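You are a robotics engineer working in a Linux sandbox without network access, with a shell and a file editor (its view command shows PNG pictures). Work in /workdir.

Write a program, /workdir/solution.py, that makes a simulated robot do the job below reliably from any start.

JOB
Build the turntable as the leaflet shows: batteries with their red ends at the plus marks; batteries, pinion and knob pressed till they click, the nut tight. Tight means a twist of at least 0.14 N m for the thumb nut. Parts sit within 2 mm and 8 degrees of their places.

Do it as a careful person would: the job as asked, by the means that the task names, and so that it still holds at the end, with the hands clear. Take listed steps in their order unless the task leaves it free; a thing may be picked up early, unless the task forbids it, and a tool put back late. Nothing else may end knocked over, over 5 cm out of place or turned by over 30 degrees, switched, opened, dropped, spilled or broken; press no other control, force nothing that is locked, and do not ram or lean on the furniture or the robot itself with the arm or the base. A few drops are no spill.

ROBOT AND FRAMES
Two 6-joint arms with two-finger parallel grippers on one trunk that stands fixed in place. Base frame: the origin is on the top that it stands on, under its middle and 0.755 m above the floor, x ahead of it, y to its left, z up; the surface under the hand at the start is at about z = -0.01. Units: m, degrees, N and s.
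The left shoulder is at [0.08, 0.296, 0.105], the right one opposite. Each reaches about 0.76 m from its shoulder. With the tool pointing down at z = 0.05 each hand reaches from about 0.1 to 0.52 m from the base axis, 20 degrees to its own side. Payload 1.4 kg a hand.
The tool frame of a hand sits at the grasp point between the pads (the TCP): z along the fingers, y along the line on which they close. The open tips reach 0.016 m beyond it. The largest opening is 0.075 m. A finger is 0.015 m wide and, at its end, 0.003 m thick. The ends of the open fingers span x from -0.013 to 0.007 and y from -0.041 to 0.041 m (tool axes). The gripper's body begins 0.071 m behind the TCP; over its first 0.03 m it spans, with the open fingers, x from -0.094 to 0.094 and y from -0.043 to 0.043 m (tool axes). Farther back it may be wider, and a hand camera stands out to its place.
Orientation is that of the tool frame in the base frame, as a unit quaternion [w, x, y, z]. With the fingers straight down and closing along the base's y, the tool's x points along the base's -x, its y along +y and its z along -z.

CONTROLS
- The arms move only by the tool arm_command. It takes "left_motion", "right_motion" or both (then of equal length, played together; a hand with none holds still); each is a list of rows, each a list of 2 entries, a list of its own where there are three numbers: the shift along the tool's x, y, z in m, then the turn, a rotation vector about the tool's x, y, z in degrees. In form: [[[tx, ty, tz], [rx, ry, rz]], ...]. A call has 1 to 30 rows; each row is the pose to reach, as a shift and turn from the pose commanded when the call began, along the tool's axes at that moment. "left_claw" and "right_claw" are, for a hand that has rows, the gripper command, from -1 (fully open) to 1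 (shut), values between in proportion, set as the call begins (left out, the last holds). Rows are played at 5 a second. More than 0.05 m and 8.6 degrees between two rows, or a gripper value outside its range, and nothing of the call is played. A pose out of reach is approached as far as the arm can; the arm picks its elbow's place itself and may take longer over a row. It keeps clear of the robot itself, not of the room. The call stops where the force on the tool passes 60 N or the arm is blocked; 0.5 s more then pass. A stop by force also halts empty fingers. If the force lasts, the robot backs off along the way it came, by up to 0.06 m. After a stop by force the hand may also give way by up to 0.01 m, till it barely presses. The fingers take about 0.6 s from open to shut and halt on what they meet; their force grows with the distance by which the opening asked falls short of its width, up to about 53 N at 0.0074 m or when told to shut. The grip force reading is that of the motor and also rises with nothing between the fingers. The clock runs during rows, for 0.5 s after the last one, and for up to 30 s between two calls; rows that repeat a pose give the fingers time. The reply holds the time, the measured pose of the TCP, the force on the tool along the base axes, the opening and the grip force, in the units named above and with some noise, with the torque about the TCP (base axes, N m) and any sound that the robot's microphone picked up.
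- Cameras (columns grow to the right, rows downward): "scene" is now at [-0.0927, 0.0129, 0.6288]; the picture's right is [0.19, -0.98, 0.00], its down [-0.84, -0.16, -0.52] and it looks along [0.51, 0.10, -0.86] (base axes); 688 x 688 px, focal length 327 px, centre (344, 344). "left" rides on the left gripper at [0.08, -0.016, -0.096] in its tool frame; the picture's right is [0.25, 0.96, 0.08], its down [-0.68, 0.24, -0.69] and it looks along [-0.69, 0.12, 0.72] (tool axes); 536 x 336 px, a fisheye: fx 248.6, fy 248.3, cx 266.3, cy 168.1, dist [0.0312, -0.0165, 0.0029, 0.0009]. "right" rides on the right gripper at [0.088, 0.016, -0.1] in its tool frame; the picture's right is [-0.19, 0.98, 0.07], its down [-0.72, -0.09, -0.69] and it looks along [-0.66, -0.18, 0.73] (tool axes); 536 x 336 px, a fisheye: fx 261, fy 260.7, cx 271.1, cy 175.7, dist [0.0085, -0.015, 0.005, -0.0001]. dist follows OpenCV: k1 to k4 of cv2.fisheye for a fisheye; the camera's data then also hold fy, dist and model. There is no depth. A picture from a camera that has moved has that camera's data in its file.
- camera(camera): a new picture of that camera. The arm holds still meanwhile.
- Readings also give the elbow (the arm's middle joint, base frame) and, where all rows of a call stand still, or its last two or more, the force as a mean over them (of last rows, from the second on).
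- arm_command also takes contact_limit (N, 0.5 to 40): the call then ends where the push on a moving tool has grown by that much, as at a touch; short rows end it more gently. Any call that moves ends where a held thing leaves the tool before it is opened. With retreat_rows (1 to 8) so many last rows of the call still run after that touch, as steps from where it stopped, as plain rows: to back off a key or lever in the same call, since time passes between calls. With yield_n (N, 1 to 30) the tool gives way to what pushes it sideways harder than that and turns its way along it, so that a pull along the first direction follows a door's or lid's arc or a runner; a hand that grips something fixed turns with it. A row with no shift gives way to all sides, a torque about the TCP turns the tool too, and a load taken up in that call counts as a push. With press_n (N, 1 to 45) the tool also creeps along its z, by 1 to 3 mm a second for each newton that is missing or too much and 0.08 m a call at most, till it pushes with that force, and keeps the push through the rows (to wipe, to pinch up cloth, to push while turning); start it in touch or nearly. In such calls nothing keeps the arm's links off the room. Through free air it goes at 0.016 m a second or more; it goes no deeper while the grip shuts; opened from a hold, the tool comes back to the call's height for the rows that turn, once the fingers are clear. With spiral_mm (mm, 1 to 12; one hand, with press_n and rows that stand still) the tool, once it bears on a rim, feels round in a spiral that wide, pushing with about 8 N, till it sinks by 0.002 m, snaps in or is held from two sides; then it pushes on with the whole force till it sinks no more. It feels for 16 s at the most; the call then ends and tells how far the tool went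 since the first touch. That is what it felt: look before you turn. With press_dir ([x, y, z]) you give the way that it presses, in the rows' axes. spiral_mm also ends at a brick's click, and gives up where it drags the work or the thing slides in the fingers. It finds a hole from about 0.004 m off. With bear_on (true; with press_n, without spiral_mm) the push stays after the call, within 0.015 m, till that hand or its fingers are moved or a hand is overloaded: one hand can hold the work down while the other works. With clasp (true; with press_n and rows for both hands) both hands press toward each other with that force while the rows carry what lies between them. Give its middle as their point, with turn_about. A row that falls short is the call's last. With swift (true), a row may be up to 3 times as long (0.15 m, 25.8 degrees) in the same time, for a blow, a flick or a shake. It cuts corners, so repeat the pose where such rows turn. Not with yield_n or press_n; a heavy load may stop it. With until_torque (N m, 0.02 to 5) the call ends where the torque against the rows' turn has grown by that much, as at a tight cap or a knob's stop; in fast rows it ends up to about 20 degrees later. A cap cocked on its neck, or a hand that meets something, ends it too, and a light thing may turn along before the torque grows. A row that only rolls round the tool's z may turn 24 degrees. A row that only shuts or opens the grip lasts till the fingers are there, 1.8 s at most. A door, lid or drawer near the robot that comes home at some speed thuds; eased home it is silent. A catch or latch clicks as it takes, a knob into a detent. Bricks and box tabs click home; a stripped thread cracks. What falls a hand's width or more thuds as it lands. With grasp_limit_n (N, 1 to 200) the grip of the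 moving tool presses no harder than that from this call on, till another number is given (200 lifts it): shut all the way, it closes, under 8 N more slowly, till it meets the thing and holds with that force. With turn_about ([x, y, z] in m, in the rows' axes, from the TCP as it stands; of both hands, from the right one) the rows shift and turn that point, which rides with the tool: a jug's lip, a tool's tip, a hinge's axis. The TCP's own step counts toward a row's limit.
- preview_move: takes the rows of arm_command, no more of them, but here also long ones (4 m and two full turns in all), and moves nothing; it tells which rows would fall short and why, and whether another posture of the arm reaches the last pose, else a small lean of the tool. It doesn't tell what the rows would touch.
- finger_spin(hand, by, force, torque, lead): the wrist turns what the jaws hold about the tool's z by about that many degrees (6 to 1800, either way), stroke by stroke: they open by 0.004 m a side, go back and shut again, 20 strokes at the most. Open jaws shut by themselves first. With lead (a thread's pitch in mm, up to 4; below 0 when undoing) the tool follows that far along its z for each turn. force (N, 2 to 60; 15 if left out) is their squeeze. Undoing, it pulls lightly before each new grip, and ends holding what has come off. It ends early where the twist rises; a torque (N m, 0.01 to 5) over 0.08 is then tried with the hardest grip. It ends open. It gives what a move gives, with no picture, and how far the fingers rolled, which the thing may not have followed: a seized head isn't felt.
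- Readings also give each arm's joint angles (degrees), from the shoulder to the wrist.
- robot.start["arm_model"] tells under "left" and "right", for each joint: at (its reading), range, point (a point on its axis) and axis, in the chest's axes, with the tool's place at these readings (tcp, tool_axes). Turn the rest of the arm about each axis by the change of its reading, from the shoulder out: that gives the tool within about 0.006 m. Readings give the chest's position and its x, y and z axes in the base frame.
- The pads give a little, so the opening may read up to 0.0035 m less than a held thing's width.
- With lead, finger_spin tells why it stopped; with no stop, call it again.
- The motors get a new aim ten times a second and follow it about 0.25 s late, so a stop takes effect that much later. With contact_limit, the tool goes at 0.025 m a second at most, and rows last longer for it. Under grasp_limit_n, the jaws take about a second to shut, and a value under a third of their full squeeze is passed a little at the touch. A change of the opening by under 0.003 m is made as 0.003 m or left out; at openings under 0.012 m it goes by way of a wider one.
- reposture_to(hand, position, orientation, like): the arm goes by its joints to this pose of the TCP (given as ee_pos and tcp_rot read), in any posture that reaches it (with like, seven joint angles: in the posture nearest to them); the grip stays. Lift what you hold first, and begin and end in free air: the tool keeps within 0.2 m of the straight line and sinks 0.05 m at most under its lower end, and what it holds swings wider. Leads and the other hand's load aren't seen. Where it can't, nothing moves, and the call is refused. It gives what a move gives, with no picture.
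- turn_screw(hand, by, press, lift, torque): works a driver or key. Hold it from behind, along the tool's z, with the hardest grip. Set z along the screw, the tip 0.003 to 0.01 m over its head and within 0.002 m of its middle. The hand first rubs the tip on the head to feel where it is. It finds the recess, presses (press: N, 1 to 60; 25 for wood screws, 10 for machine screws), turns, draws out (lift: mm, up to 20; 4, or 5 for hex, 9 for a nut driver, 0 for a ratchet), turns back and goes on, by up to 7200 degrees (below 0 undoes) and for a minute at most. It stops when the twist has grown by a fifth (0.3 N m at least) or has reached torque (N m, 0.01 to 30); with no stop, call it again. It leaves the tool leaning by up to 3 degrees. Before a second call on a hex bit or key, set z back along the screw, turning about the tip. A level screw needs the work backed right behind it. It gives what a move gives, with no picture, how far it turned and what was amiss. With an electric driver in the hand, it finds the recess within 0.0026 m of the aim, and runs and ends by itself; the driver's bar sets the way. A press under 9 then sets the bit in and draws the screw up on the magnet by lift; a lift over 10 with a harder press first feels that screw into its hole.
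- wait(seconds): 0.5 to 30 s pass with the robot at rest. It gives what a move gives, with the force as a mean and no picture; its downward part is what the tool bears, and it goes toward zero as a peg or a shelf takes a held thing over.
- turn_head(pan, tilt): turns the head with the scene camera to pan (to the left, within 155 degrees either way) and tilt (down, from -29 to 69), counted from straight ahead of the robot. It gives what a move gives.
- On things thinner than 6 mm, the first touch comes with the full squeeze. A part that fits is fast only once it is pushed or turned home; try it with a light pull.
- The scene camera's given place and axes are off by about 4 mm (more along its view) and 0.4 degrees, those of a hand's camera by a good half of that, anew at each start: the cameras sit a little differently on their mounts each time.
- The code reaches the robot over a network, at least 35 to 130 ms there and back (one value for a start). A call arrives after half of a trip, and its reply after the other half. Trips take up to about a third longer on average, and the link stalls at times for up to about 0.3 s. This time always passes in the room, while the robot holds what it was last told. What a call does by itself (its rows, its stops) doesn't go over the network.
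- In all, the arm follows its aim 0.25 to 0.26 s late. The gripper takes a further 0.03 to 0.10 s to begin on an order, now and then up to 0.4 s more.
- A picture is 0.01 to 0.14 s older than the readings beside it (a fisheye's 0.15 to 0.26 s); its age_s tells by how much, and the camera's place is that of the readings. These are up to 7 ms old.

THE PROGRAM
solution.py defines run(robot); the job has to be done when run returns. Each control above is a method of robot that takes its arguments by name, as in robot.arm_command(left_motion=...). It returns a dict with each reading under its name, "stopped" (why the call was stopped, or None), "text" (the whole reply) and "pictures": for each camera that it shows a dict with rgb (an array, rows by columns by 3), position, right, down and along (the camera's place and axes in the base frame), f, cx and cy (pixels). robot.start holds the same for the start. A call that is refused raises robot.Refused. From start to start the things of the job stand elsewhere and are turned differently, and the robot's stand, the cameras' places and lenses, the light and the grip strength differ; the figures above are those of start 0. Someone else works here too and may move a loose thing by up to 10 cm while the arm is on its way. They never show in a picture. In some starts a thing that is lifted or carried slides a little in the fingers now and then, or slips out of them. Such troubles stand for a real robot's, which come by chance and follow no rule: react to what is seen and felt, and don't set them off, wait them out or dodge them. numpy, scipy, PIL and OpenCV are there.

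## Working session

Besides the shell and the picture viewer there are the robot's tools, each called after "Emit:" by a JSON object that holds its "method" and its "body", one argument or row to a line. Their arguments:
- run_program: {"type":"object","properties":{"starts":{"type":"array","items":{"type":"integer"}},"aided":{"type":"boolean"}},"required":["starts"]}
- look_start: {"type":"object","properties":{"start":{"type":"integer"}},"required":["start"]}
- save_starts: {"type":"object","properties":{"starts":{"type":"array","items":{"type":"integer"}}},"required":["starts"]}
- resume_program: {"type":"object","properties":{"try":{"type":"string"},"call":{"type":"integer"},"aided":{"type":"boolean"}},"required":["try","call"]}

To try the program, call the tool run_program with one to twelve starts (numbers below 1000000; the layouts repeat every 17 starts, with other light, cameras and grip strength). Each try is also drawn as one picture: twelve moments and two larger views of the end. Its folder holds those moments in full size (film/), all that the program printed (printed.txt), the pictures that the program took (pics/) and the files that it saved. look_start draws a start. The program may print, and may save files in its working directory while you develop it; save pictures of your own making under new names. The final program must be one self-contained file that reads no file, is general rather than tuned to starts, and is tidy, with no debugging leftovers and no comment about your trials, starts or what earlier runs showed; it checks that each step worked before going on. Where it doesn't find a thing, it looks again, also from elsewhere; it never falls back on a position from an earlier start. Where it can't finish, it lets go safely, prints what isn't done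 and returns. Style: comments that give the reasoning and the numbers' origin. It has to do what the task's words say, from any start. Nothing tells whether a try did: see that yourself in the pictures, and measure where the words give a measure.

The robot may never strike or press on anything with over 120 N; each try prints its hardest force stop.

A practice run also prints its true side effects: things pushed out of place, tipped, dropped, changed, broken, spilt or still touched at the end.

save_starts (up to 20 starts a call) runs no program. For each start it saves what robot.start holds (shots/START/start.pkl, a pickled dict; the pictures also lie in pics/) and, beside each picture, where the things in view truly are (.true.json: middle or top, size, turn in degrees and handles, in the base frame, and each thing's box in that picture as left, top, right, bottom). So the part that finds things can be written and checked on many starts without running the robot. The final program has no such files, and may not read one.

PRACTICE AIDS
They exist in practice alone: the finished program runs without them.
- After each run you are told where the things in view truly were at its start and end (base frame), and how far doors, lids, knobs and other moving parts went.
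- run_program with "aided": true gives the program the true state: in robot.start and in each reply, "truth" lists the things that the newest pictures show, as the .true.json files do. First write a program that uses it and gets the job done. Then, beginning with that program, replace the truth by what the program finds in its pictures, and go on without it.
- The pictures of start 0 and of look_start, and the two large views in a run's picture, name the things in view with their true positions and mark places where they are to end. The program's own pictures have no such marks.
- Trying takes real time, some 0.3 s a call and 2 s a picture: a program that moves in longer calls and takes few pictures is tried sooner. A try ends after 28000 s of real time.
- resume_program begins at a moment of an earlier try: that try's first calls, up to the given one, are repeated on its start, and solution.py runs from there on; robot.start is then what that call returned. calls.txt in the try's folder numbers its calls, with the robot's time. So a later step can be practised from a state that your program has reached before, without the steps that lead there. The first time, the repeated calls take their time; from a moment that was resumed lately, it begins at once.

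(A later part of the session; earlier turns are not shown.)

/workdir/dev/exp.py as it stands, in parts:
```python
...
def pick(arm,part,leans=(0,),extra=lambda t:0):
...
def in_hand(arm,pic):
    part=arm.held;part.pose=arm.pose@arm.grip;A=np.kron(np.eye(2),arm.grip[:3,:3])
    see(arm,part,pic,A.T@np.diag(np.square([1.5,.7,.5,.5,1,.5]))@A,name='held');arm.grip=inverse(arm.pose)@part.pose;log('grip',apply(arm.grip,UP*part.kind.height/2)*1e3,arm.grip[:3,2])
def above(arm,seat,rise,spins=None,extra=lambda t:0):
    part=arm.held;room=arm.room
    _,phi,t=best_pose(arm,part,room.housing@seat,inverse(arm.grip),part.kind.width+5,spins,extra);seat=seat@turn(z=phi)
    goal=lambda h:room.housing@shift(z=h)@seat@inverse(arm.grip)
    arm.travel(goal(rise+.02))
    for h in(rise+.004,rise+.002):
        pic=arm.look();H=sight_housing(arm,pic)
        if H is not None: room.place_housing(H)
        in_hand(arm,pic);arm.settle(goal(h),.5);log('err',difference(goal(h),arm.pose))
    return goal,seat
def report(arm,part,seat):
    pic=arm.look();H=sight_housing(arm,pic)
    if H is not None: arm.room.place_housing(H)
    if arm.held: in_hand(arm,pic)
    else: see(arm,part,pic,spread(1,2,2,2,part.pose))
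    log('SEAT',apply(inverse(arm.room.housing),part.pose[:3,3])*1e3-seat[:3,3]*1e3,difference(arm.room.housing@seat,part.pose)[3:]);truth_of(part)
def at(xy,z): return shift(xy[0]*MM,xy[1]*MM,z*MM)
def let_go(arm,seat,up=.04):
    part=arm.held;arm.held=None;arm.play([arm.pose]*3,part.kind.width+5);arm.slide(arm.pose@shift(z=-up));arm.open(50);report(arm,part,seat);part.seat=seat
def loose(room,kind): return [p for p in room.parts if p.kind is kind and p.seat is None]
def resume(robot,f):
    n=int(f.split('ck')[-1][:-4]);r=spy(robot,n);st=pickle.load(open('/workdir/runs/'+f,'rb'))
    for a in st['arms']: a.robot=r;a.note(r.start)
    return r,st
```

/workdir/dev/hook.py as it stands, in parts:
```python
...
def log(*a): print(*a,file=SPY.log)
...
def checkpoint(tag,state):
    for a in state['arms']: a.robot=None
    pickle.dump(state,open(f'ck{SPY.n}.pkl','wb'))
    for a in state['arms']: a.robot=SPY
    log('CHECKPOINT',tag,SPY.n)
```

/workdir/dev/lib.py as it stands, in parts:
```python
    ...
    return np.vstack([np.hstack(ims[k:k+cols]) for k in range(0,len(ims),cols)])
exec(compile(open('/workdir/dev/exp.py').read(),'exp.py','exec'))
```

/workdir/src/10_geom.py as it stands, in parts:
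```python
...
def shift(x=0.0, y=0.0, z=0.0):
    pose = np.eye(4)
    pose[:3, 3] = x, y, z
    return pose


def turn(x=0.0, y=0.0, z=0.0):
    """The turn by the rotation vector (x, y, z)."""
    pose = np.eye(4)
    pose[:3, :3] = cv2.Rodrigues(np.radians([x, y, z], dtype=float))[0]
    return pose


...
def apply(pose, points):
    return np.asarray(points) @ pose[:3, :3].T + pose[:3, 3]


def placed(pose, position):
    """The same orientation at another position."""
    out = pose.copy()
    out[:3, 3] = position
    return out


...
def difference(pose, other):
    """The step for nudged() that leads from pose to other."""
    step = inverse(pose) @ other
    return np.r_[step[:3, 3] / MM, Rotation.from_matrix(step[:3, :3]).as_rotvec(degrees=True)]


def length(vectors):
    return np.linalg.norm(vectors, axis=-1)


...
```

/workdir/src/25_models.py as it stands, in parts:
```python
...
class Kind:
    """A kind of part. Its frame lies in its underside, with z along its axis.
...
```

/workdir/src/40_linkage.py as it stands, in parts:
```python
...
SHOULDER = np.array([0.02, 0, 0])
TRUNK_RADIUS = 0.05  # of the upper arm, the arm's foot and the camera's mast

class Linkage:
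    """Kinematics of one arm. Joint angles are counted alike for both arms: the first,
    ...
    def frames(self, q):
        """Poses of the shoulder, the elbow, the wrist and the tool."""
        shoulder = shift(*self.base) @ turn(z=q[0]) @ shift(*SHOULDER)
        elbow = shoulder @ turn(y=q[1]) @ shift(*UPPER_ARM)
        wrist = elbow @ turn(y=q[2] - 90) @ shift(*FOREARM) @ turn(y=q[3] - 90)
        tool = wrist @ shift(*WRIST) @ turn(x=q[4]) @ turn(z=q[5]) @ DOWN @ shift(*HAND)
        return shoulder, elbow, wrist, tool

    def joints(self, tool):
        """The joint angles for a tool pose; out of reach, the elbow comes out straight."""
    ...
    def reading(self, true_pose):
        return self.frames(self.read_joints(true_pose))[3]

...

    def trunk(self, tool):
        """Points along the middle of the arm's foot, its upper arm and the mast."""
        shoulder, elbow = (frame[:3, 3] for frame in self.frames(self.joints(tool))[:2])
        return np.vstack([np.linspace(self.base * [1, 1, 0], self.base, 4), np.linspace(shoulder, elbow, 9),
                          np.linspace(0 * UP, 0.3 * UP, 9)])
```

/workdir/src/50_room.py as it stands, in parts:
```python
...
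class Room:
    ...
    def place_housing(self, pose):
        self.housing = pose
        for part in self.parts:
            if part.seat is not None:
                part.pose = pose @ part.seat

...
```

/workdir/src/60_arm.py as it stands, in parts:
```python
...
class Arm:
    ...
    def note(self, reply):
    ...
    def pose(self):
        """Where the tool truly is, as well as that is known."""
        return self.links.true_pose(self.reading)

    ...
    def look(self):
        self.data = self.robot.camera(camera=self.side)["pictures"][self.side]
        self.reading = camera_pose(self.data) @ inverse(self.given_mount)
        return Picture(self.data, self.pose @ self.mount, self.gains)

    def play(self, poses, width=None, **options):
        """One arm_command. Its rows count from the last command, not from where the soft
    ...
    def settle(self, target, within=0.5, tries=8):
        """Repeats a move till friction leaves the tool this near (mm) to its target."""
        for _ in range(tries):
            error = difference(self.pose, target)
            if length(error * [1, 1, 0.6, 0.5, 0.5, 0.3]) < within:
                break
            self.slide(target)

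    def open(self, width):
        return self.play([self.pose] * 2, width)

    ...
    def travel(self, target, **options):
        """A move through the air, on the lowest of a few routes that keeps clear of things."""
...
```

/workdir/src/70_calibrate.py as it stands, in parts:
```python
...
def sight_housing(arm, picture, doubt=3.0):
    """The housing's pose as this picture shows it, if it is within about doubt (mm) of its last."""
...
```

Emit:
{"method": "resume_program", "body": {
  "try": "008_start15",
  "call": 24
}}

```text
start 15: the program ran to its end; ended at 130 s after 118 calls; force stops 0; side effects: none; picture: runs/009_start15/film.png
truly, at the start (base frame, m): motor middle [0.298, 0.035, 0.01], turned 68.0 degrees; blue gear middle [0.072, 0.583, 0.001], turned -70.0 degrees; yellow gear middle [0.236, 0.394, 0.01], turned 74.0 degrees; red gear middle [0.243, 0.458, 0.012], turned 129.0 degrees; ball post middle [0.182, 0.376, 0.026], turned 33.0 degrees; ball post middle [0.16, 0.412, 0.026], turned 126.0 degrees; ball post middle [0.149, 0.451, 0.026], turned 88.0 degrees; ball post middle [0.221, 0.578, 0.026], turned 123.0 degrees; platter middle [0.421, -0.283, 0.014], turned 73.0 degrees; pinion middle [0.188, -0.034, 0.0], turned -94.0 degrees; battery middle [0.459, 0.073, 0.01], turned -25.0 degrees; battery middle [0.162, 0.053, 0.001], turned -78.0 degrees; battery middle [0.378, 0.009, 0.001], turned -6.0 degrees; thumb nut middle [0.22, -0.346, 0.011], turned -86.0 degrees; speed knob middle [0.251, 0.029, 0.002], turned 50.0 degrees; turntable leaflet middle [0.384, 0.547, 0.136], turned -86.0 degrees
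truly, at the end (base frame, m): motor middle [0.298, 0.035, 0.01], turned 68.0 degrees; blue gear middle [0.072, 0.583, 0.001], turned -70.0 degrees; yellow gear middle [0.236, 0.394, 0.01], turned 74.0 degrees; red gear middle [0.243, 0.458, 0.012], turned 129.0 degrees; ball post middle [0.182, 0.376, 0.026], turned 33.0 degrees; ball post middle [0.16, 0.412, 0.026], turned 126.0 degrees; ball post middle [0.149, 0.451, 0.026], turned 88.0 degrees; ball post middle [0.221, 0.578, 0.026], turned 123.0 degrees; platter middle [0.421, -0.283, 0.014], turned 73.0 degrees; pinion middle [0.188, -0.034, 0.0], turned -94.0 degrees; battery middle [0.459, 0.073, 0.01], turned -25.0 degrees; battery middle [0.162, 0.053, 0.001], turned -78.0 degrees; battery middle [0.378, 0.009, 0.001], turned -6.0 degrees; thumb nut middle [0.22, -0.346, 0.011], turned -86.0 degrees; speed knob middle [0.251, 0.029, 0.002], turned 50.0 degrees; blue backdrop board middle [0.334, 0.18, 0.004], turned -86.0 degrees
```

```bash
cd /workdir && ls runs | tail -1; cat $(ls -d runs/* | tail -1)/out.txt
```

```text
009_start15
zero1 [-0.11 -0.   -0.01] [-0.01 -0.02  0.02 -0.   -0.    0.01] [-1.83, 0.72, -0.72]
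zero1 [-0.11 -0.   -0.01] [-0.01 -0.02  0.02 -0.   -0.    0.01] [-1.5, 0.83, -0.5]
zero1 [-0.11 -0.   -0.01] [-0.01 -0.02  0.02 -0.   -0.    0.01] [-1.94, 0.9, -0.51]
zero1 [-0.11 -0.   -0.01] [-0.01 -0.02  0.02 -0.   -0.    0.01] [-1.76, 0.91, -0.71]
zero1 [-0.11 -0.   -0.01] [-0.01 -0.02  0.02 -0.   -0.    0.01] [-1.93, 0.5, -0.9]
zero1 [-0.11 -0.   -0.01] [-0.01 -0.02  0.02 -0.   -0.    0.01] [-1.28, 0.87, -0.77]
zero1 [-0.11 -0.   -0.01] [-0.01 -0.02  0.02 -0.   -0.    0.01] [-1.66, 0.78, -0.93]
zero1 [-0.11 -0.   -0.01] [-0.01 -0.02  0.02 -0.   -0.    0.01] [-1.29, 0.8, -0.37]
zero10 [-0.11 -0.   -0.01] [-0.01 -0.02  0.02 -0.   -0.    0.01] [-1.82, 0.65, -0.74]
zero10 [-0.11 -0.   -0.01] [-0.01 -0.02  0.02 -0.   -0.    0.01] [-1.68, 0.67, -0.51]
zero10 [-0.01 -0.   -0.01] [ 0.  0. -0.  0. -0. -0.] [-1.62, 0.64, -0.6]
zero10 [-0.01 -0.   -0.01] [ 0.  0. -0.  0. -0. -0.] [-1.8, 0.51, -0.57]
wait [-0.01 -0.   -0.01] [ 0.  0. -0.  0. -0. -0.] [-1.52, 0.67, -0.71]
wait [-0.01 -0.   -0.01] [ 0.  0. -0.  0. -0. -0.] [-1.75, 0.58, -0.72]
dither [-0.43 -0.88 -0.29] [ 0.06  0.33 -0.28  0.27 -0.48 -0.15] None
dither [ 1.03 -1.47  0.9 ] [ 0.09  0.65 -0.99  0.62 -0.53 -0.38] None
dither [ 1.41 -0.87 -0.59] [ 0.16  0.73 -0.75  0.37 -0.45 -0.44] None
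dither [ 1.21 -0.81 -1.1 ] [ 0.13  0.74 -0.65  0.29 -0.41 -0.55] None
dither [ 0.93  0.13 -0.75] [ 0.27  0.58 -0.5   0.32 -0.46 -0.56] None
dither [ 1.39 -0.07  1.02] [ 0.28  0.44 -0.76  0.48 -0.46 -0.58] None
dither [1.14 0.39 0.18] [ 0.36  0.52 -0.64  0.46 -0.49 -0.47] None
dither [ 0.76 -0.46 -0.44] [ 0.09  0.63 -0.65  0.43 -0.31 -0.53] None
dither [ 0.18 -0.14 -0.41] [ 0.2   0.4  -0.34  0.28 -0.48 -0.41] None
dither [ 0.75 -0.44  0.61] [ 0.18  0.37 -0.57  0.37 -0.45 -0.4 ] None
up-down [ 1.64 -0.6   3.16] [ 0.23  0.41 -1.22  0.85 -0.44 -0.42] None
up-down [ 0.54 -0.16  0.36] [ 0.21  0.49 -0.64  0.53 -0.46 -0.41] None
up-down [ 1.53 -0.78  0.87] [ 0.2   0.5  -0.81  0.42 -0.46 -0.41] None
up-down [ 1.69 -0.85  1.63] [ 0.21  0.48 -0.96  0.54 -0.46 -0.37] None
up-down [ 1.51 -0.18  1.5 ] [ 0.29  0.48 -0.91  0.61 -0.45 -0.4 ] None
up-down [ 1.34 -0.7   1.69] [ 0.19  0.52 -1.01  0.67 -0.45 -0.45] None
z+.5 [ 1.63 -0.07  1.9 ] [ 0.31  0.49 -1.02  0.71 -0.46 -0.48] None
z+.5 [ 1.84 -0.19  0.81] [ 0.3   0.56 -0.86  0.48 -0.45 -0.5 ] None
z+.5 [ 1.84 -0.19  0.8 ] [ 0.3   0.56 -0.86  0.48 -0.45 -0.5 ] None
z+.5 [ 1.09 -0.63 -0.04] [ 0.17  0.52 -0.61  0.32 -0.44 -0.43] None
z+.5 [ 1.11 -0.2  -1.42] [ 0.24  0.47 -0.24 -0.03 -0.44 -0.46] None
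z+.5 [ 0.63 -0.41 -1.59] [ 0.17  0.47 -0.18 -0.02 -0.44 -0.43] None
z+.5 [ 0.63 -0.41 -1.59] [ 0.17  0.47 -0.18 -0.02 -0.44 -0.43] None
z+.5 [ 1.14 -0.13 -1.87] [ 0.25  0.52 -0.19 -0.08 -0.44 -0.45] None
z+.5 [ 0.76 -0.59 -3.06] [ 0.15  0.51  0.1  -0.36 -0.44 -0.39] None
z+.5 [ 0.76 -0.59 -3.06] [ 0.15  0.51  0.1  -0.36 -0.44 -0.39] None
z+.5 [ 1.15 -0.46 -4.16] [ 0.2   0.59  0.24 -0.58 -0.44 -0.42] None
z+.5 [ 1.15 -0.46 -4.16] [ 0.2   0.59  0.24 -0.58 -0.44 -0.42] None
z+.5 [ 1.15 -0.46 -4.16] [ 0.2   0.59  0.24 -0.58 -0.44 -0.42] None
z+.5 [ 1.41 -0.37 -5.22] [ 0.24  0.6   0.46 -0.86 -0.45 -0.43] None
x+.3 [ 1.41 -0.37 -5.22] [ 0.24  0.6   0.46 -0.86 -0.45 -0.43] None
x+.3 [ 1.41 -0.37 -5.22] [ 0.24  0.6   0.46 -0.86 -0.45 -0.43] None
x+.3 [ 1.11 -0.74 -5.23] [ 0.16  0.59  0.47 -0.86 -0.45 -0.41] None
x+.3 [-0.25 -0.3  -6.92] [ 0.12  0.54  0.96 -1.06 -0.46 -0.39] None
x+.3 [-1.26  0.25 -7.46] [ 0.13  0.49  1.19 -1.02 -0.47 -0.4 ] None
x+.3 [-1.26  0.35 -7.46] [ 0.14  0.48  1.21 -1.03 -0.47 -0.41] None
x+.3 [-1.26  0.35 -7.46] [ 0.14  0.48  1.21 -1.03 -0.47 -0.41] None
x+.3 [-2.04  0.67 -7.34] [ 0.12  0.28  1.44 -1.07 -0.46 -0.38] None
x+.3 [-1.83  0.93 -7.82] [ 0.18  0.28  1.54 -1.2  -0.46 -0.39] None
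x+.3 [-1.83  0.93 -7.82] [ 0.18  0.28  1.54 -1.2  -0.46 -0.39] None
x+.3 [-2.04  0.69 -7.73] [ 0.13  0.28  1.53 -1.17 -0.46 -0.37] None
x+.3 [-2.61  0.25 -8.78] [ 0.02  0.28  1.77 -1.37 -0.46 -0.25] None
x+.3 [-2.61  0.25 -8.78] [ 0.02  0.28  1.77 -1.37 -0.46 -0.25] None
x+.3 [-2.61  0.25 -8.78] [ 0.02  0.28  1.77 -1.37 -0.46 -0.25] None
```

```bash
cd /workdir && cat > solution.py <<'E'
import sys;sys.path.insert(0,'/workdir/dev')
from lib import *
def run(robot):
    robot,st=resume(robot,'008_start15/ck24.pkl');L,R=st['arms'];room=st['room']
    L.travel(placed(DOWN,[.43,.17,.05]),width=0)
    Z=[[0,0,0],[0,0,0]]
    def cmd(rows,**kw): return L.note(robot.arm_command(left_motion=rows,**kw))
    def dz(z): return [[0,0,z*MM],[0,0,0]]
    cmd([dz(15),dz(26)])
    for i in range(6): cmd([dz(3)]*2)
    for i in range(3): cmd([dz(-4)]*2)
    d=cmd([Z]*8,press_n=30);log(d['text'])
    cmd([Z]*2);L.note(robot.wait(seconds=1))
    for i in range(5): cmd([dz(-5)]*2)
    L.settle(placed(DOWN,[.43,.17,.02]),2)
    cmd([Z]*8,press_n=30);cmd([Z]*5,yield_n=1)
    for i in range(2): cmd([dz(-5)]*2)
    L.settle(placed(DOWN,[.43,.17,.02]),2)
    cmd([Z]*8,press_n=30);cmd([Z]*8,press_n=1)
    for i in range(2): cmd([dz(-5)]*2)
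    L.settle(placed(DOWN,[.43,.17,.04]),2)
E
```

```text
(no output)
```

Emit:
{"method": "resume_program", "body": {
  "try": "008_start15",
  "call": 24
}}

```text
start 15: the program ran to its end; ended at 116 s after 51 calls; force stops 0; side effects: pressed on wall back with the arm or base; picture: runs/010_start15/film.png
truly, at the start (base frame, m): motor middle [0.298, 0.035, 0.01], turned 68.0 degrees; blue gear middle [0.072, 0.583, 0.001], turned -70.0 degrees; yellow gear middle [0.236, 0.394, 0.01], turned 74.0 degrees; red gear middle [0.243, 0.458, 0.012], turned 129.0 degrees; ball post middle [0.182, 0.376, 0.026], turned 33.0 degrees; ball post middle [0.16, 0.412, 0.026], turned 126.0 degrees; ball post middle [0.149, 0.451, 0.026], turned 88.0 degrees; ball post middle [0.221, 0.578, 0.026], turned 123.0 degrees; platter middle [0.421, -0.283, 0.014], turned 73.0 degrees; pinion middle [0.188, -0.034, 0.0], turned -94.0 degrees; battery middle [0.459, 0.073, 0.01], turned -25.0 degrees; battery middle [0.162, 0.053, 0.001], turned -78.0 degrees; battery middle [0.378, 0.009, 0.001], turned -6.0 degrees; thumb nut middle [0.22, -0.346, 0.011], turned -86.0 degrees; speed knob middle [0.251, 0.029, 0.002], turned 50.0 degrees; turntable leaflet middle [0.384, 0.547, 0.136], turned -86.0 degrees
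truly, at the end (base frame, m): motor middle [0.298, 0.035, 0.01], turned 68.0 degrees; blue gear middle [0.072, 0.583, 0.001], turned -70.0 degrees; yellow gear middle [0.236, 0.394, 0.01], turned 74.0 degrees; red gear middle [0.243, 0.458, 0.012], turned 129.0 degrees; ball post middle [0.182, 0.376, 0.026], turned 33.0 degrees; ball post middle [0.16, 0.412, 0.026], turned 126.0 degrees; ball post middle [0.149, 0.451, 0.026], turned 88.0 degrees; ball post middle [0.221, 0.578, 0.026], turned 123.0 degrees; platter middle [0.421, -0.283, 0.014], turned 73.0 degrees; pinion middle [0.188, -0.034, 0.0], turned -94.0 degrees; battery middle [0.459, 0.073, 0.01], turned -25.0 degrees; battery middle [0.162, 0.053, 0.001], turned -78.0 degrees; battery middle [0.378, 0.009, 0.001], turned -6.0 degrees; thumb nut middle [0.22, -0.346, 0.011], turned -86.0 degrees; speed knob middle [0.251, 0.029, 0.002], turned 50.0 degrees; turntable housing middle [0.282, 0.22, 0.046], turned -86.0 degrees
```

```bash
cd /workdir && dev/l | grep -v "^right\|^chest"
```

```text
/workdir/runs/010_start15
route 1.5 14
  #25 t41.7 l 15 [-129.8 -144.6  177. ] {'claw': 1.0} -> [358.8 160.1  99.3] F [1.2, -0.4, 0.2] w 0.0 41.9 stopped in row 15 (left hand): the arm was blocked (forearm on something outside); the commanded pose is now the measured one the left forearm leant on s
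  #26 t42.7 l 2 [ 0.  0. 26.]  -> [364.2 157.2  74.4] F [0.9, 0.0, 1.0] w 0.0 41.3  the left forearm leant on something, up to 5 N | hardest press of base, trunk or arm so far: 42 N | stops so far: 1
  #27 t43.7 l 2 [0. 0. 3.]  -> [363.9 157.8  70.7] F [-0.8, -0.3, 0.3] w 0.0 41.9  hardest press of base, trunk or arm so far: 42 N | stops so far: 1
  #28 t44.7 l 2 [0. 0. 3.]  -> [364.  157.6  67.3] F [0.6, -0.6, 0.8] w 0.0 41.8  hardest press of base, trunk or arm so far: 42 N | stops so far: 1
  #29 t45.7 l 2 [0. 0. 3.]  -> [362.5 158.   63.1] F [-0.7, -0.1, 0.2] w 0.0 41.5  hardest press of base, trunk or arm so far: 42 N | stops so far: 1
  #30 t46.7 l 2 [0. 0. 3.]  -> [362.6 157.6  59.7] F [-0.7, 0.2, 0.1] w 0.0 41.2  hardest press of base, trunk or arm so far: 42 N | stops so far: 1
  #31 t47.8 l 2 [0. 0. 3.]  -> [362.2 158.5  56.7] F [-0.3, -0.1, 0.3] w 0.0 42.2  hardest press of base, trunk or arm so far: 42 N | stops so far: 1
  #32 t48.7 l 2 [0. 0. 3.]  -> [361.6 157.9  54.1] F [-0.2, -0.5, 0.1] w 0.0 41.6  hardest press of base, trunk or arm so far: 42 N | stops so far: 1
  #33 t49.8 l 2 [ 0.  0. -4.]  -> [361.7 158.1  55.9] F [-1.0, 0.2, -0.2] w 0.0 42.2  hardest press of base, trunk or arm so far: 42 N | stops so far: 1
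  #34 t50.8 l 2 [ 0.  0. -4.]  -> [361.2 158.5  58.1] F [-1.8, 0.1, -0.3] w 0.0 41.2  hardest press of base, trunk or arm so far: 42 N | stops so far: 1
  #35 t51.8 l 2 [ 0.  0. -4.]  -> [363.  157.9  62.8] F [-5.3, 2.4, -0.9] w 0.0 41.6  hardest press of base, trunk or arm so far: 42 N | stops so far: 1
  #36 t54.0 l 8 [0. 0. 0.] {'press_n': 30} -> [360.7 158.   41.5] F [1.2, -1.2, 14.2] w 0.0 41.6  hardest press of base, trunk or arm so far: 42 N | stops so far: 1
t: 54.0
left_ee_pos: [0.3607, 0.158, 0.0415]
left_tcp_rot: [-0.039, 0.06, 0.997, 0.008]
left_wrist_force: [1.2, -1.2, 14.2]
left_mean force: [2.15, -1.18, 7.52]
left_moment: [0.08, -0.34, -0.01]
left_gripper_width: 0.0
left_gripper_force: 41.6
left_joint angles: [22.8, 28.9, 0.0, 88.2, 67.3, 89.3, 15.9]
left_elbow: [0.196, 0.2428, 0.3359]
left joints allow a turn about the tool's z of: [140.0, -100.0]
hardest press of base, trunk or arm so far: 42 N
stops so far: 1
  #37 t55.0 l 2 [0. 0. 0.]  -> [360.6 158.   41.5] F [1.7, -1.0, 14.3] w 0.0 41.6  hardest press of base, trunk or arm so far: 42 N | stops so far: 1
  #38 t56.6 l wait  {'seconds': 1} -> [360.6 158.   41.5] F [0.5, -0.7, 14.4] w 0.0 41.1  hardest press of base, trunk or arm so far: 42 N | stops so far: 1
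  #39 t57.6 l 2 [ 0.  0. -5.]  -> [360.5 158.1  41.7] F [-1.4, 1.4, 8.3] w 0.0 41.6  hardest press of base, trunk or arm so far: 42 N | stops so far: 1
  #40 t58.6 l 2 [ 0.  0. -5.]  -> [360.3 158.2  41.9] F [-3.0, 0.8, 6.2] w 0.0 41.5  hardest press of base, trunk or arm so far: 42 N | stops so far: 1
  #41 t59.6 l 2 [ 0.  0. -5.]  -> [360.3 158.4  42.5] F [-0.3, 0.5, 4.3] w 0.0 42.0  hardest press of base, trunk or arm so far: 42 N | stops so far: 1
  #42 t60.6 l 2 [ 0.  0. -5.]  -> [359.9 158.8  42.9] F [-2.5, 0.1, 1.4] w 0.0 41.5  hardest press of base, trunk or arm so far: 42 N | stops so far: 1
  #43 t61.6 l 2 [ 0.  0. -5.]  -> [360.8 159.1  44.3] F [-3.1, 0.3, 0.5] w 0.0 42.0  hardest press of base, trunk or arm so far: 42 N | stops so far: 1
  #44 t63.2 l 5 [-70.   19.   16.9]  -> [341.8 172.1  65. ] F [1.1, -1.2, 1.6] w 0.0 41.2 stopped in row 5 (left hand): the arm was blocked (forearm on something outside); the commanded pose is now the measured one the left forearm leant on something, up to 61
  #45 t65.2 l 6 [-96.8   5.8  20.9]  -> [338.8 174.4  65.4] F [8.5, -4.0, -0.1] w 0.0 41.7 stopped in row 6 (left hand): the arm was blocked (forearm on something outside); the commanded pose is now the measured one the left forearm leant on something, up to 6
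  #46 t67.1 l 7 [-100.4    2.9   18.9]  -> [333.3 177.7  69.4] F [1.4, -0.3, 0.3] w 0.0 41.4 stopped in row 7 (left hand): the arm was blocked (forearm on something outside); the commanded pose is now the measured one the left forearm leant on something, up to
  #47 t69.1 l 7 [-107.6   -0.6   17.7]  -> [330.6 180.1  70. ] F [1.5, -0.5, 0.1] w 0.0 41.3 stopped in row 7 (left hand): the arm was blocked (forearm on something outside); the commanded pose is now the measured one the left forearm leant on something, up to
  #48 t71.1 l 7 [-110.7   -3.2   15.8]  -> [328.4 181.4  71.4] F [-0.2, -0.8, 0.7] w 0.0 41.5 stopped in row 7 (left hand): the arm was blocked (forearm on something outside); the commanded pose is now the measured one the left forearm leant on something, up t
  #49 t73.0 l 7 [-113.6   -5.    14.5]  -> [328.  183.1  71.7] F [2.5, -1.7, 0.8] w 0.0 41.4 stopped in row 7 (left hand): the arm was blocked (forearm on something outside); the commanded pose is now the measured one the left forearm leant on something, up to
  #50 t75.0 l 7 [-114.2   -6.4   14. ]  -> [323.7 185.5  74. ] F [-0.5, -1.0, 1.6] w 0.0 41.8 stopped in row 7 (left hand): the arm was blocked (forearm on something outside); the commanded pose is now the measured one the left forearm leant on something, up t
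  #51 t77.0 l 7 [-119.5   -9.2   11.7]  -> [321.3 187.6  75.7] F [1.3, -0.6, 0.8] w 0.0 41.2 stopped in row 7 (left hand): the arm was blocked (forearm on something outside); the commanded pose is now the measured one the left forearm leant on something, up to
  #52 t79.2 l 8 [0. 0. 0.] {'press_n': 30} -> [320.7 187.2  27.5] F [2.1, -0.8, 6.0] w 0.0 41.8  the left forearm leant on something, up to 6 N | hardest press of base, trunk or arm so far: 66 N | stops so far: 9
  #53 t80.8 l 5 [0. 0. 0.] {'yield_n': 1} -> [319.8 187.6  26.8] F [1.5, -0.7, 2.1] w 0.0 41.2  hardest press of base, trunk or arm so far: 66 N | stops so far: 9
  #54 t81.8 l 2 [ 0.  0. -5.]  -> [319.1 187.8  28.9] F [-1.3, 0.7, -1.5] w 0.0 42.0  hardest press of base, trunk or arm so far: 66 N | stops so far: 9
  #55 t82.8 l 2 [ 0.  0. -5.]  -> [321.8 187.1  33.3] F [-1.6, 0.5, 0.5] w 0.0 41.3  hardest press of base, trunk or arm so far: 66 N | stops so far: 9
  #56 t84.7 l 7 [-108.6   -7.9  -20.6]  -> [314.9 195.3  64.2] F [3.1, -0.9, 0.9] w 0.0 41.4 stopped in row 7 (left hand): the arm was blocked (forearm on something outside); the commanded pose is now the measured one the left forearm leant on something, up to
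  #57 t87.0 l 8 [-124.3  -18.8  -10.1]  -> [310.8 194.5  67.3] F [2.2, -1.5, 0.9] w 0.0 40.7 stopped in row 8 (left hand): the arm was blocked (forearm on something outside); the commanded pose is now the measured one the left forearm leant on something, up to
  #58 t89.2 l 8 [-128.9  -18.7  -11.7]  -> [312.4 194.6  68.7] F [0.8, 0.1, 1.2] w 0.0 41.8 stopped in row 8 (left hand): the arm was blocked (forearm on something outside); the commanded pose is now the measured one the left forearm leant on something, up to 
  #59 t91.3 l 8 [-128.1  -18.9   -9.8]  -> [312.7 195.1  69. ] F [0.5, -0.2, -0.9] w 0.0 41.6 stopped in row 8 (left hand): the arm was blocked (forearm on something outside); the commanded pose is now the measured one the left forearm leant on something, up t
  #60 t93.2 l 8 [-128.   -19.5   -9.6]  -> [312.8 195.8  69. ] F [-0.4, -1.5, 0.8] w 0.0 41.6 stopped in row 7 (left hand): the arm was blocked (forearm on something outside); the commanded pose is now the measured one the left forearm leant on something, up t
  #61 t95.0 l 8 [-128.   -19.4   -9.4]  -> [312.8 195.5  69. ] F [-1.3, 0.4, -0.4] w 0.0 41.3 stopped in row 6 (left hand): the arm was blocked (forearm on something outside); the commanded pose is now the measured one the left forearm leant on something, up t
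  #62 t96.9 l 8 [-127.9  -19.7   -9.4]  -> [312.8 195.5  69. ] F [-0.9, 0.1, -0.1] w 0.0 41.8 stopped in row 7 (left hand): the arm was blocked (forearm on something outside); the commanded pose is now the measured one the left forearm leant on something, up t
  #63 t98.9 l 8 [-128.   -19.2   -9.3]  -> [312.8 195.3  69.1] F [-0.8, -0.8, 0.0] w 0.0 41.7 stopped in row 7 (left hand): the arm was blocked (forearm on something outside); the commanded pose is now the measured one the left forearm leant on something, up t
  #64 t99.7 l 8 [0. 0. 0.] {'press_n': 30} -> [313.3 194.9  68.3] F [-0.8, -1.2, 0.0] w 0.0 41.8  left hand out of reach, approached as far as the arm can: row 1 (row 1: joint 4 at its end (1 is at the shoulder); short by 0.0 m and 0.0 degrees) | hardest press
  #65 t100.5 l 8 [0. 0. 0.] {'press_n': 1} -> [313.3 194.9  68.3] F [-1.4, 0.4, 0.3] w 0.0 41.5  left hand out of reach, approached as far as the arm can: row 1 (row 1: joint 4 at its end (1 is at the shoulder); short by 0.0 m and 0.0 degrees) | hardest press 
  #66 t101.3 l 2 [ 0.  0. -5.]  -> [313.3 194.9  68.3] F [-1.4, 0.4, -0.1] w 0.0 41.6  left hand out of reach, approached as far as the arm can: row 1 (row 1: joint 4 at its end (1 is at the shoulder); short by 0.006 m and 0.0 degrees) | hardest press of base,
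  #67 t102.1 l 2 [ 0.  0. -5.]  -> [313.3 194.9  68.3] F [-0.7, -0.5, -0.1] w 0.0 41.7  left hand out of reach, approached as far as the arm can: row 1 (row 1: joint 4 at its end (1 is at the shoulder); short by 0.005 m and 0.0 degrees) | hardest press of base
  #68 t103.9 l 8 [-118.7  -16.4  -27.3]  -> [312.9 195.3  69.1] F [-0.7, 0.3, -0.3] w 0.0 41.2 stopped in row 7 (left hand): the arm was blocked (forearm on something outside); the commanded pose is now the measured one the left forearm leant on something, up 
  #69 t105.7 l 8 [-119.4  -16.8  -26.9]  -> [313.1 195.7  69.2] F [0.0, -0.3, -0.2] w 0.0 41.6 stopped in row 6 (left hand): the arm was blocked (forearm on something outside); the commanded pose is now the measured one the left forearm leant on something, up 
  #70 t107.5 l 8 [-119.2  -17.2  -27. ]  -> [313.  195.4  69.4] F [-1.1, -0.5, -0.7] w 0.0 41.6 stopped in row 7 (left hand): the arm was blocked (forearm on something outside); the commanded pose is now the measured one the left forearm leant on something, up
  #71 t109.2 l 8 [-119.3  -17.2  -26.8]  -> [313.1 195.5  69.5] F [-0.5, -0.4, -1.2] w 0.0 40.9 stopped in row 6 (left hand): the arm was blocked (forearm on something outside); the commanded pose is now the measured one the left forearm leant on something, up
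  #72 t111.0 l 8 [-119.4  -17.1  -26.4]  -> [313.2 195.5  69.6] F [-0.1, -0.7, -0.8] w 0.0 41.4 stopped in row 6 (left hand): the arm was blocked (forearm on something outside); the commanded pose is now the measured one the left forearm leant on something, up
  #73 t112.9 l 8 [-119.3  -17.1  -26.3]  -> [313.2 195.6  69.8] F [-0.8, 1.5, 0.2] w 0.0 41.7 stopped in row 7 (left hand): the arm was blocked (forearm on something outside); the commanded pose is now the measured one the left forearm leant on something, up t
  #74 t114.7 l 8 [-119.4  -17.5  -26.1]  -> [313.3 195.5  70. ] F [-0.6, 0.3, 0.6] w 0.0 41.3 stopped in row 6 (left hand): the arm was blocked (forearm on something outside); the commanded pose is now the measured one the left forearm leant on something, up t
  #75 t116.3 l 8 [-119.4  -17.4  -25.7]  -> [313.5 195.9  70.1] F [-0.6, 0.3, 0.1] w 0.0 41.5 stopped in row 6 (left hand): the arm was blocked (forearm on something outside); the commanded pose is now the measured one the left forearm leant on something, up t
```

```bash
cd /workdir
cat > solution.py <<'E'
import sys;sys.path.insert(0,'/workdir/dev')
from lib import *
def run(robot):
    robot,st=resume(robot,'008_start15/ck24.pkl');L,R=st['arms'];room=st['room'];D=[]
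    for k,(p,yaw) in enumerate([([.33,.07,.03],0),([.22,.075,.03],-100)]):
        T=placed(turn(z=yaw)@DOWN,p);L.travel(T,width=0)
        L.settle(shift(z=-.017)@T,1);L.look();P0=L.reading.copy();q0=L.links.joints(P0);C=[P0]
        def to(P):
            d=difference(C[0],P);L.note(robot.arm_command(left_motion=[[(d[:3]*MM*f).tolist(),(d[3:]*f).tolist()] for f in(.5,1,1,1)]));C[0]=P;L.look()
            D.append((k,L.links.joints(P),L.links.joints(L.reading),np.r_[L.reply['left_mean force'],L.reply['left_moment']]))
        for z in(4,8,12,18,24,30): to(shift(z=-z*MM)@P0)
        q1=L.links.joints(C[0])
        for j in range(6):
            for s in(1,-1): to(L.links.frames(q1+np.eye(6)[j]*s*[1.5,1.5,1.5,4,4,4][j])[3])
        for z in(30,40,50,30,15,0,-30): to(shift(z=-z*MM)@P0)
    pickle.dump(D,open('D.pkl','wb'))
E
```

```text
(no output)
```

Emit:
{"method": "resume_program", "body": {
  "try": "008_start15",
  "call": 24
}}

```text
start 15: the program ran to its end; ended at 127 s after 111 calls; force stops 0; side effects: none; picture: runs/011_start15/film.png
truly, at the start (base frame, m): motor middle [0.298, 0.035, 0.01], turned 68.0 degrees; blue gear middle [0.072, 0.583, 0.001], turned -70.0 degrees; yellow gear middle [0.236, 0.394, 0.01], turned 74.0 degrees; red gear middle [0.243, 0.458, 0.012], turned 129.0 degrees; ball post middle [0.182, 0.376, 0.026], turned 33.0 degrees; ball post middle [0.16, 0.412, 0.026], turned 126.0 degrees; ball post middle [0.149, 0.451, 0.026], turned 88.0 degrees; ball post middle [0.221, 0.578, 0.026], turned 123.0 degrees; platter middle [0.421, -0.283, 0.014], turned 73.0 degrees; pinion middle [0.188, -0.034, 0.0], turned -94.0 degrees; battery middle [0.459, 0.073, 0.01], turned -25.0 degrees; battery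 middle [0.162, 0.053, 0.001], turned -78.0 degrees; battery middle [0.378, 0.009, 0.001], turned -6.0 degrees; thumb nut middle [0.22, -0.346, 0.011], turned -86.0 degrees; speed knob middle [0.251, 0.029, 0.002], turned 50.0 degrees; turntable leaflet middle [0.384, 0.547, 0.136], turned -86.0 degrees
truly, at the end (base frame, m): motor middle [0.298, 0.035, 0.01], turned 68.0 degrees; blue gear middle [0.072, 0.583, 0.001], turned -70.0 degrees; yellow gear middle [0.236, 0.394, 0.01], turned 74.0 degrees; red gear middle [0.243, 0.458, 0.012], turned 129.0 degrees; ball post middle [0.182, 0.376, 0.026], turned 33.0 degrees; ball post middle [0.16, 0.412, 0.026], turned 126.0 degrees; ball post middle [0.149, 0.451, 0.026], turned 88.0 degrees; ball post middle [0.221, 0.578, 0.026], turned 123.0 degrees; platter middle [0.421, -0.283, 0.014], turned 73.0 degrees; pinion middle [0.188, -0.034, 0.0], turned -94.0 degrees; battery middle [0.459, 0.073, 0.01], turned -25.0 degrees; battery middle [0.162, 0.053, 0.001], turned -78.0 degrees; battery middle [0.378, 0.009, 0.001], turned -6.0 degrees; thumb nut middle [0.22, -0.346, 0.011], turned -86.0 degrees; speed knob middle [0.251, 0.029, 0.002], turned 50.0 degrees; turntable housing middle [0.282, 0.22, 0.046], turned -86.0 degrees
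```

```bash
cd /workdir/dev && cat > stiff.py <<'E'
from lib import *
D=pickle.load(open(sorted(glob.glob('../runs/*/D.pkl'))[-1],'rb'));K=Linkage('left')
def jac(q):
    P=K.frames(q)[3];J=[]
    for j in range(6):
        d=difference(P,K.frames(q+np.eye(6)[j]*.01)[3])/np.radians(.01);J.append(np.r_[P[:3,:3]@d[:3]*MM,P[:3,:3]@np.radians(d[3:])])
    return np.array(J)
X=np.array([np.radians(c-q) for k,c,q,w in D]);Y=np.array([-jac(q)@w for k,c,q,w in D])
for (k,c,q,w),y in list(zip(D,Y))[:25]: print(K.frames(q)[3][:3,3]*1e3,c-q,y,w[:3])
for k in(0,1):
  m=np.array([d[0]==k for d in D])
  for j in range(6):
    p=np.polyfit(X[m,j],Y[m,j],1);print(k,j,p,np.std(Y[m,j]-np.polyval(p,X[m,j])).round(3))
E
python stiff.py
```

```text
[332.04  68.    11.9 ] [ 0.09 -0.13  0.74 -0.45  0.   -0.06] [-0.08  0.31  0.2  -0.01 -0.02  0.04] [0.18 0.25 0.87]
[332.1   67.85  11.54] [ 0.1   0.15  1.19 -1.14  0.   -0.07] [-0.24  1.17  0.75 -0.07  0.02 -0.04] [0.39 0.35 3.38]
[332.1   67.93  11.03] [ 0.08  0.45  1.57 -1.8   0.02 -0.06] [-0.16  2.2   1.62  0.07  0.04 -0.05] [ 0.97 -0.36  6.13]
[332.26  68.07  10.81] [ 0.04  0.91  2.26 -2.96  0.04 -0.06] [-0.42  2.97  1.93 -0.12  0.01 -0.03] [0.9  0.58 8.48]
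[332.19  67.85  10.5 ] [ 0.07  1.46  2.79 -3.95  0.04 -0.08] [-0.34  4.58  3.34  0.1   0.16 -0.04] [ 2.12 -0.58 12.86]
[331.69  67.34  10.13] [ 0.13  2.67  2.38 -3.99  0.19 -0.01] [-0.52  4.97  3.52 -0.13  0.19 -0.01] [ 2.39 -0.11 14.65]
[333.2   69.9   10.22] [ 0.6   2.69  2.22 -3.95  1.39  0.09] [ 0.37  3.87  1.72 -0.93  0.42  0.01] [-2.58  0.77 12.08]
[330.91  66.54  10.19] [-1.02  2.85  2.18 -3.76 -0.14  0.22] [-1.25  4.67  3.04 -0.36 -0.11  0.07] [ 2.64  2.25 14.  ]
[331.52  67.73   9.69] [ 0.21  4.15  2.33 -3.95  0.01  0.32] [-0.26  5.31  2.68 -1.12  0.26  0.14] [-0.99  2.05 16.69]
[331.86  67.76  11.01] [ 0.    1.71  1.81 -3.44  0.36  0.28] [-0.45  3.25  2.21 -0.2   0.09  0.05] [1.51 0.52 9.79]
[331.27  67.9    9.89] [ 0.02  3.35  2.84 -2.99  0.4   0.25] [-0.46  5.34  3.32 -0.48  0.27  0.08] [ 0.9   1.12 15.99]
[331.95  67.55  10.42] [ 0.02  2.44  1.27 -4.38  0.35  0.23] [-0.06  2.62  0.26 -1.49  0.14  0.12] [-3.82  3.41  9.11]
[331.44  67.83  10.42] [ 0.01  2.24  3.01 -0.77  0.4   0.24] [-0.43  4.31  3.46  0.39  0.12 -0.04] [ 3.08 -1.02 11.8 ]
[332.21  67.31  10.11] [-0.05  2.91  2.02 -7.48  0.52  0.23] [-0.25  4.98  2.76 -0.82  0.29  0.03] [-0.36  1.21 15.4 ]
[332.37  68.47  10.12] [ 0.11  2.83  2.19 -3.84  3.74 -0.1 ] [ 0.32  4.04  2.03 -0.86  0.51  0.07] [-1.66  0.44 12.74]
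[331.17  66.74  10.36] [-0.53  2.81  2.02 -3.6  -2.04  0.42] [-1.28  4.11  2.41 -0.52 -0.25  0.06] [ 1.74  3.05 12.49]
[331.57  66.93  10.4 ] [-0.32  2.88  2.05 -4.03  0.52  0.42] [-0.47  4.43  2.23 -0.89  0.12  0.1 ] [-0.6   2.3  13.78]
[331.95  67.46  10.03] [-0.07  2.83  2.08 -3.3   1.26 -0.69] [-0.06  3.71  2.04 -0.63  0.32 -0.03] [-0.53  0.58 11.52]
[332.03  67.07  10.39] [-0.07  2.72  2.34 -3.79  0.76  0.67] [-0.45  4.41  2.68 -0.5   0.18  0.12] [ 0.92  1.18 13.36]
[331.73  66.82   9.76] [-0.03  3.73  3.08 -5.44  0.79  0.63] [-0.74  6.59  4.37 -0.37  0.23  0.05] [ 2.27  0.94 19.47]
[331.68  66.57   9.3 ] [ 0.    4.71  3.9  -7.2   0.8   0.6 ] [-0.97  7.8   4.9  -0.71  0.24  0.12] [ 2.16  1.99 23.43]
[331.8   66.87  10.12] [-0.04  2.86  2.07 -3.5   0.8   0.63] [-0.46  4.48  2.54 -0.68  0.18  0.12] [ 0.37  1.64 13.8 ]
[331.88  67.13  10.72] [-0.05  1.62  0.49 -0.76  0.61  0.12] [-0.11  0.93 -0.31 -0.94  0.07  0.14] [-2.21  2.45  3.8 ]
[331.72  67.55  17.35] [ 0.08  0.56  0.09  0.17  0.22 -0.05] [-0.   -0.23 -0.88 -0.65 -0.    0.08] [-2.17  1.86 -0.05]
[330.97  69.36  37.46] [-0.07 -1.14  0.12  0.25  0.21  0.02] [-0.01 -0.53 -0.53 -0.14 -0.    0.01] [-0.61  0.51 -1.4 ]
0 0 [60.22 -0.32] 0.269
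0 1 [75.73  0.74] 0.867
0 2 [89.5  -0.97] 0.394
0 3 [ 5.22 -0.19] 0.395
0 4 [8.46 0.07] 0.091
0 5 [7.34 0.03] 0.047
1 0 [51.85 -0.02] 0.221
1 1 [72.83  0.35] 0.556
1 2 [83.92 -0.33] 0.313
1 3 [ 8.63 -0.06] 0.181
1 4 [ 9.14 -0.05] 0.107
1 5 [ 4.89 -0.02] 0.055
```

```bash
cd /workdir && python - <<'E'
p='src/40_linkage.py';s=open(p).read()
s=s.replace('''TRUNK_RADIUS''','''STIFFNESS = np.array([80, 80, 80, 10, 10, 10])  # N m per radian, measured by pressing on the table
TRUNK_RADIUS''',1)
s=s.replace('''    def trunk(''','''    def pushing(self, tool, point, force):
        """The pose to command so that a tool held at this pose pushes its point with this force."""
        q = self.joints(tool)
        levers = [apply(self.frames(q + 0.01 * axis)[3], point) - apply(tool, point) for axis in np.eye(6)]
        return self.frames(q + np.degrees(np.array(levers) / np.radians(0.01) @ force / STIFFNESS))[3]

    def trunk(''')
open(p,'w').write(s)
p='src/60_arm.py';s=open(p).read()
s=s.replace('''    def open(''','''    def steer(self, point, goal):
        """One small shift that brings a point of the tool frame to the goal."""
        self.play([shift(*(goal - apply(self.pose, point))) @ self.pose])
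        return apply(self.pose, point) - goal

    def press(self, rest, point, force):
        """Builds up a push and takes it back again, to the pose rest. Returns the reply."""
        shares = [*np.linspace(0, 1, 4 + int(length(force) / 6))[1:], 1, 1, 0.75, 0.5, 0.25, 0, 0]
        return self.play([self.links.pushing(rest, point, share * force) for share in shares])

    def open(''')
open(p,'w').write(s)
p='dev/exp.py';s=open(p).read()
s=s[:s.index("    arm.travel(goal(rise+.02))")]+'''    arm.travel(goal(rise+.022));arm.settle(goal(rise+.017),1.2,3)
    return goal,seat
def peck(arm,goal,entry,offset=(0,0),tol=.45):
    part=arm.held;room=arm.room
    def pt(): return apply(arm.grip,UP*(.025 if part.kind is BATTERY else 0))
    def tgt(h): return apply(goal(h),pt())+np.r_[offset,0]*MM
    for h in(12,9,6):
        e=arm.steer(pt(),tgt(entry+h*MM));log('    e',h,e*1e3)
    arm.play([arm.pose]);pic=arm.look();H=sight_housing(arm,pic)
    if H is not None: room.place_housing(H)
    in_hand(arm,pic)
    for i,h in enumerate((4,2.5,2,2,2,2,2,2,2,2,2,2)):
        e=arm.steer(pt(),tgt(entry+h*MM));log('    e',h,e*1e3)
        if i and length(e[:2])<tol*MM: break
    for h in(0,-2,-4):
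        e=arm.steer(pt(),tgt(entry+h*MM));log('    e',h,e*1e3)
    return pt()
'''+s[s.index("def report("):]
open(p,'w').write(s)
E
cat > solution.py <<'E'
import sys;sys.path.insert(0,'/workdir/dev')
from lib import *
def run(robot):
    robot,st=resume(robot,'008_start15/ck24.pkl');L,R=st['arms'];room=st['room']
    for x in BAYS[:2]:
        part=loose(room,BATTERY)[-1];pick(L,part,(90,-90))
        goal,seat=above(L,at((x,25),17.9)@turn(x=90),.012);checkpoint('above',st)
        pt=peck(L,goal,.012);report(L,part,seat)
        for f in (5,15,30,42):
            rest=shift(z=goal(0)[2,3]-L.pose[2,3])@L.pose
            L.press(rest,pt,-f*UP);log(difference(goal(0),L.pose));report(L,part,seat)
        let_go(L,seat);checkpoint('done',st)
E
```

```text
(no output)
```

Emit:
{"method": "resume_program", "body": {
  "try": "008_start15",
  "call": 24,
  "aided": true
}}

```text
start 15: the program crashed; ended at 37 s after 0 calls; force stops 0; side effects: none; picture: runs/012_start15/film.png
truly, at the start (base frame, m): motor middle [0.298, 0.035, 0.01], turned 68.0 degrees; blue gear middle [0.072, 0.583, 0.001], turned -70.0 degrees; yellow gear middle [0.236, 0.394, 0.01], turned 74.0 degrees; red gear middle [0.243, 0.458, 0.012], turned 129.0 degrees; ball post middle [0.182, 0.376, 0.026], turned 33.0 degrees; ball post middle [0.16, 0.412, 0.026], turned 126.0 degrees; ball post middle [0.149, 0.451, 0.026], turned 88.0 degrees; ball post middle [0.221, 0.578, 0.026], turned 123.0 degrees; platter middle [0.421, -0.283, 0.014], turned 73.0 degrees; pinion middle [0.188, -0.034, 0.0], turned -94.0 degrees; battery middle [0.459, 0.073, 0.01], turned -25.0 degrees; battery middle [0.162, 0.053, 0.001], turned -78.0 degrees; battery middle [0.378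, 0.009, 0.001], turned -6.0 degrees; thumb nut middle [0.22, -0.346, 0.011], turned -86.0 degrees; speed knob middle [0.251, 0.029, 0.002], turned 50.0 degrees; turntable leaflet middle [0.384, 0.547, 0.136], turned -86.0 degrees
truly, at the end (base frame, m): motor middle [0.298, 0.035, 0.01], turned 68.0 degrees; blue gear middle [0.072, 0.583, 0.001], turned -70.0 degrees; yellow gear middle [0.236, 0.394, 0.01], turned 74.0 degrees; red gear middle [0.243, 0.458, 0.012], turned 129.0 degrees; ball post middle [0.182, 0.376, 0.026], turned 33.0 degrees; ball post middle [0.16, 0.412, 0.026], turned 126.0 degrees; ball post middle [0.149, 0.451, 0.026], turned 88.0 degrees; ball post middle [0.221, 0.578, 0.026], turned 123.0 degrees; platter middle [0.421, -0.283, 0.014], turned 73.0 degrees; pinion middle [0.188, -0.034, 0.0], turned -94.0 degrees; battery middle [0.459, 0.073, 0.01], turned -25.0 degrees; battery middle [0.162, 0.053, 0.001], turned -78.0 degrees; battery middle [0.378, 0.009, 0.001], turned -6.0 degrees; thumb nut middle [0.22, -0.346, 0.011], turned -86.0 degrees; speed knob middle [0.251, 0.029, 0.002], turned 50.0 degrees; turntable housing middle [0.282, 0.22, 0.046], turned -86.0 degrees
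Traceback (most recent call last):
  File "solution.py", line 6, in run
    part=loose(room,BATTERY)[-1];pick(L,part,(90,-90))
         ~~~~~~~~~~~~~~~~~~~^^^^
IndexError: list index out of range
```

```bash
cd /workdir && dev/l 200| sed -n '/CHECKPOINT above/,/CHECKPOINT done/p' | grep -v "^held\|^housing\| l 1 "
```

```text
(no output)
```

```bash
cd /workdir && cat >> dev/hook.py <<'E'
KINDS_BY_NAME={k.name:k for k in list(globals().values()) if isinstance(k,Kind)}
def _kind(n): return KINDS_BY_NAME[n]
Kind.__reduce__=lambda s:(_kind,(s.name,))
E
```

```text
(no output)
```

Emit:
{"method": "resume_program", "body": {
  "try": "008_start15",
  "call": 24,
  "aided": true
}}

```text
start 15: the program crashed; ended at 37 s after 0 calls; force stops 0; side effects: none; picture: runs/013_start15/film.png
truly, at the start (base frame, m): motor middle [0.298, 0.035, 0.01], turned 68.0 degrees; blue gear middle [0.072, 0.583, 0.001], turned -70.0 degrees; yellow gear middle [0.236, 0.394, 0.01], turned 74.0 degrees; red gear middle [0.243, 0.458, 0.012], turned 129.0 degrees; ball post middle [0.182, 0.376, 0.026], turned 33.0 degrees; ball post middle [0.16, 0.412, 0.026], turned 126.0 degrees; ball post middle [0.149, 0.451, 0.026], turned 88.0 degrees; ball post middle [0.221, 0.578, 0.026], turned 123.0 degrees; platter middle [0.421, -0.283, 0.014], turned 73.0 degrees; pinion middle [0.188, -0.034, 0.0], turned -94.0 degrees; battery middle [0.459, 0.073, 0.01], turned -25.0 degrees; battery middle [0.162, 0.053, 0.001], turned -78.0 degrees; battery middle [0.378, 0.009, 0.001], turned -6.0 degrees; thumb nut middle [0.22, -0.346, 0.011], turned -86.0 degrees; speed knob middle [0.251, 0.029, 0.002], turned 50.0 degrees; turntable leaflet middle [0.384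, 0.547, 0.136], turned -86.0 degrees
truly, at the end (base frame, m): motor middle [0.298, 0.035, 0.01], turned 68.0 degrees; blue gear middle [0.072, 0.583, 0.001], turned -70.0 degrees; yellow gear middle [0.236, 0.394, 0.01], turned 74.0 degrees; red gear middle [0.243, 0.458, 0.012], turned 129.0 degrees; ball post middle [0.182, 0.376, 0.026], turned 33.0 degrees; ball post middle [0.16, 0.412, 0.026], turned 126.0 degrees; ball post middle [0.149, 0.451, 0.026], turned 88.0 degrees; ball post middle [0.221, 0.578, 0.026], turned 123.0 degrees; platter middle [0.421, -0.283, 0.014], turned 73.0 degrees; pinion middle [0.188, -0.034, 0.0], turned -94.0 degrees; battery middle [0.459, 0.073, 0.01], turned -25.0 degrees; battery middle [0.162, 0.053, 0.001], turned -78.0 degrees; battery middle [0.378, 0.009, 0.001], turned -6.0 degrees; thumb nut middle [0.22, -0.346, 0.011], turned -86.0 degrees; speed knob middle [0.251, 0.029, 0.002], turned 50.0 degrees; turntable housing middle [0.282, 0.22, 0.046], turned -86.0 degrees
Traceback (most recent call last):
  File "solution.py", line 6, in run
    part=loose(room,BATTERY)[-1];pick(L,part,(90,-90))
         ~~~~~~~~~~~~~~~~~~~^^^^
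IndexError: list index out of range
```

```bash
cd /workdir && dev/l 200| sed -n '/CHECKPOINT above/,/CHECKPOINT done/p' | grep -v "^held\|^housing\| l 1 "
```

```text
(no output)
```

```bash
cd /workdir && sed -i "s/^    for a in st\['arms'\]: a.robot=r;a.note(r.start)/    for p in st['room'].parts: p.kind=_kind(p.kind.name)\n&/" dev/exp.py && tail -5 dev/exp.py
```

```text
def resume(robot,f):
    n=int(f.split('ck')[-1][:-4]);r=spy(robot,n);st=pickle.load(open('/workdir/runs/'+f,'rb'))
    for p in st['room'].parts: p.kind=_kind(p.kind.name)
    for a in st['arms']: a.robot=r;a.note(r.start)
    return r,st
```

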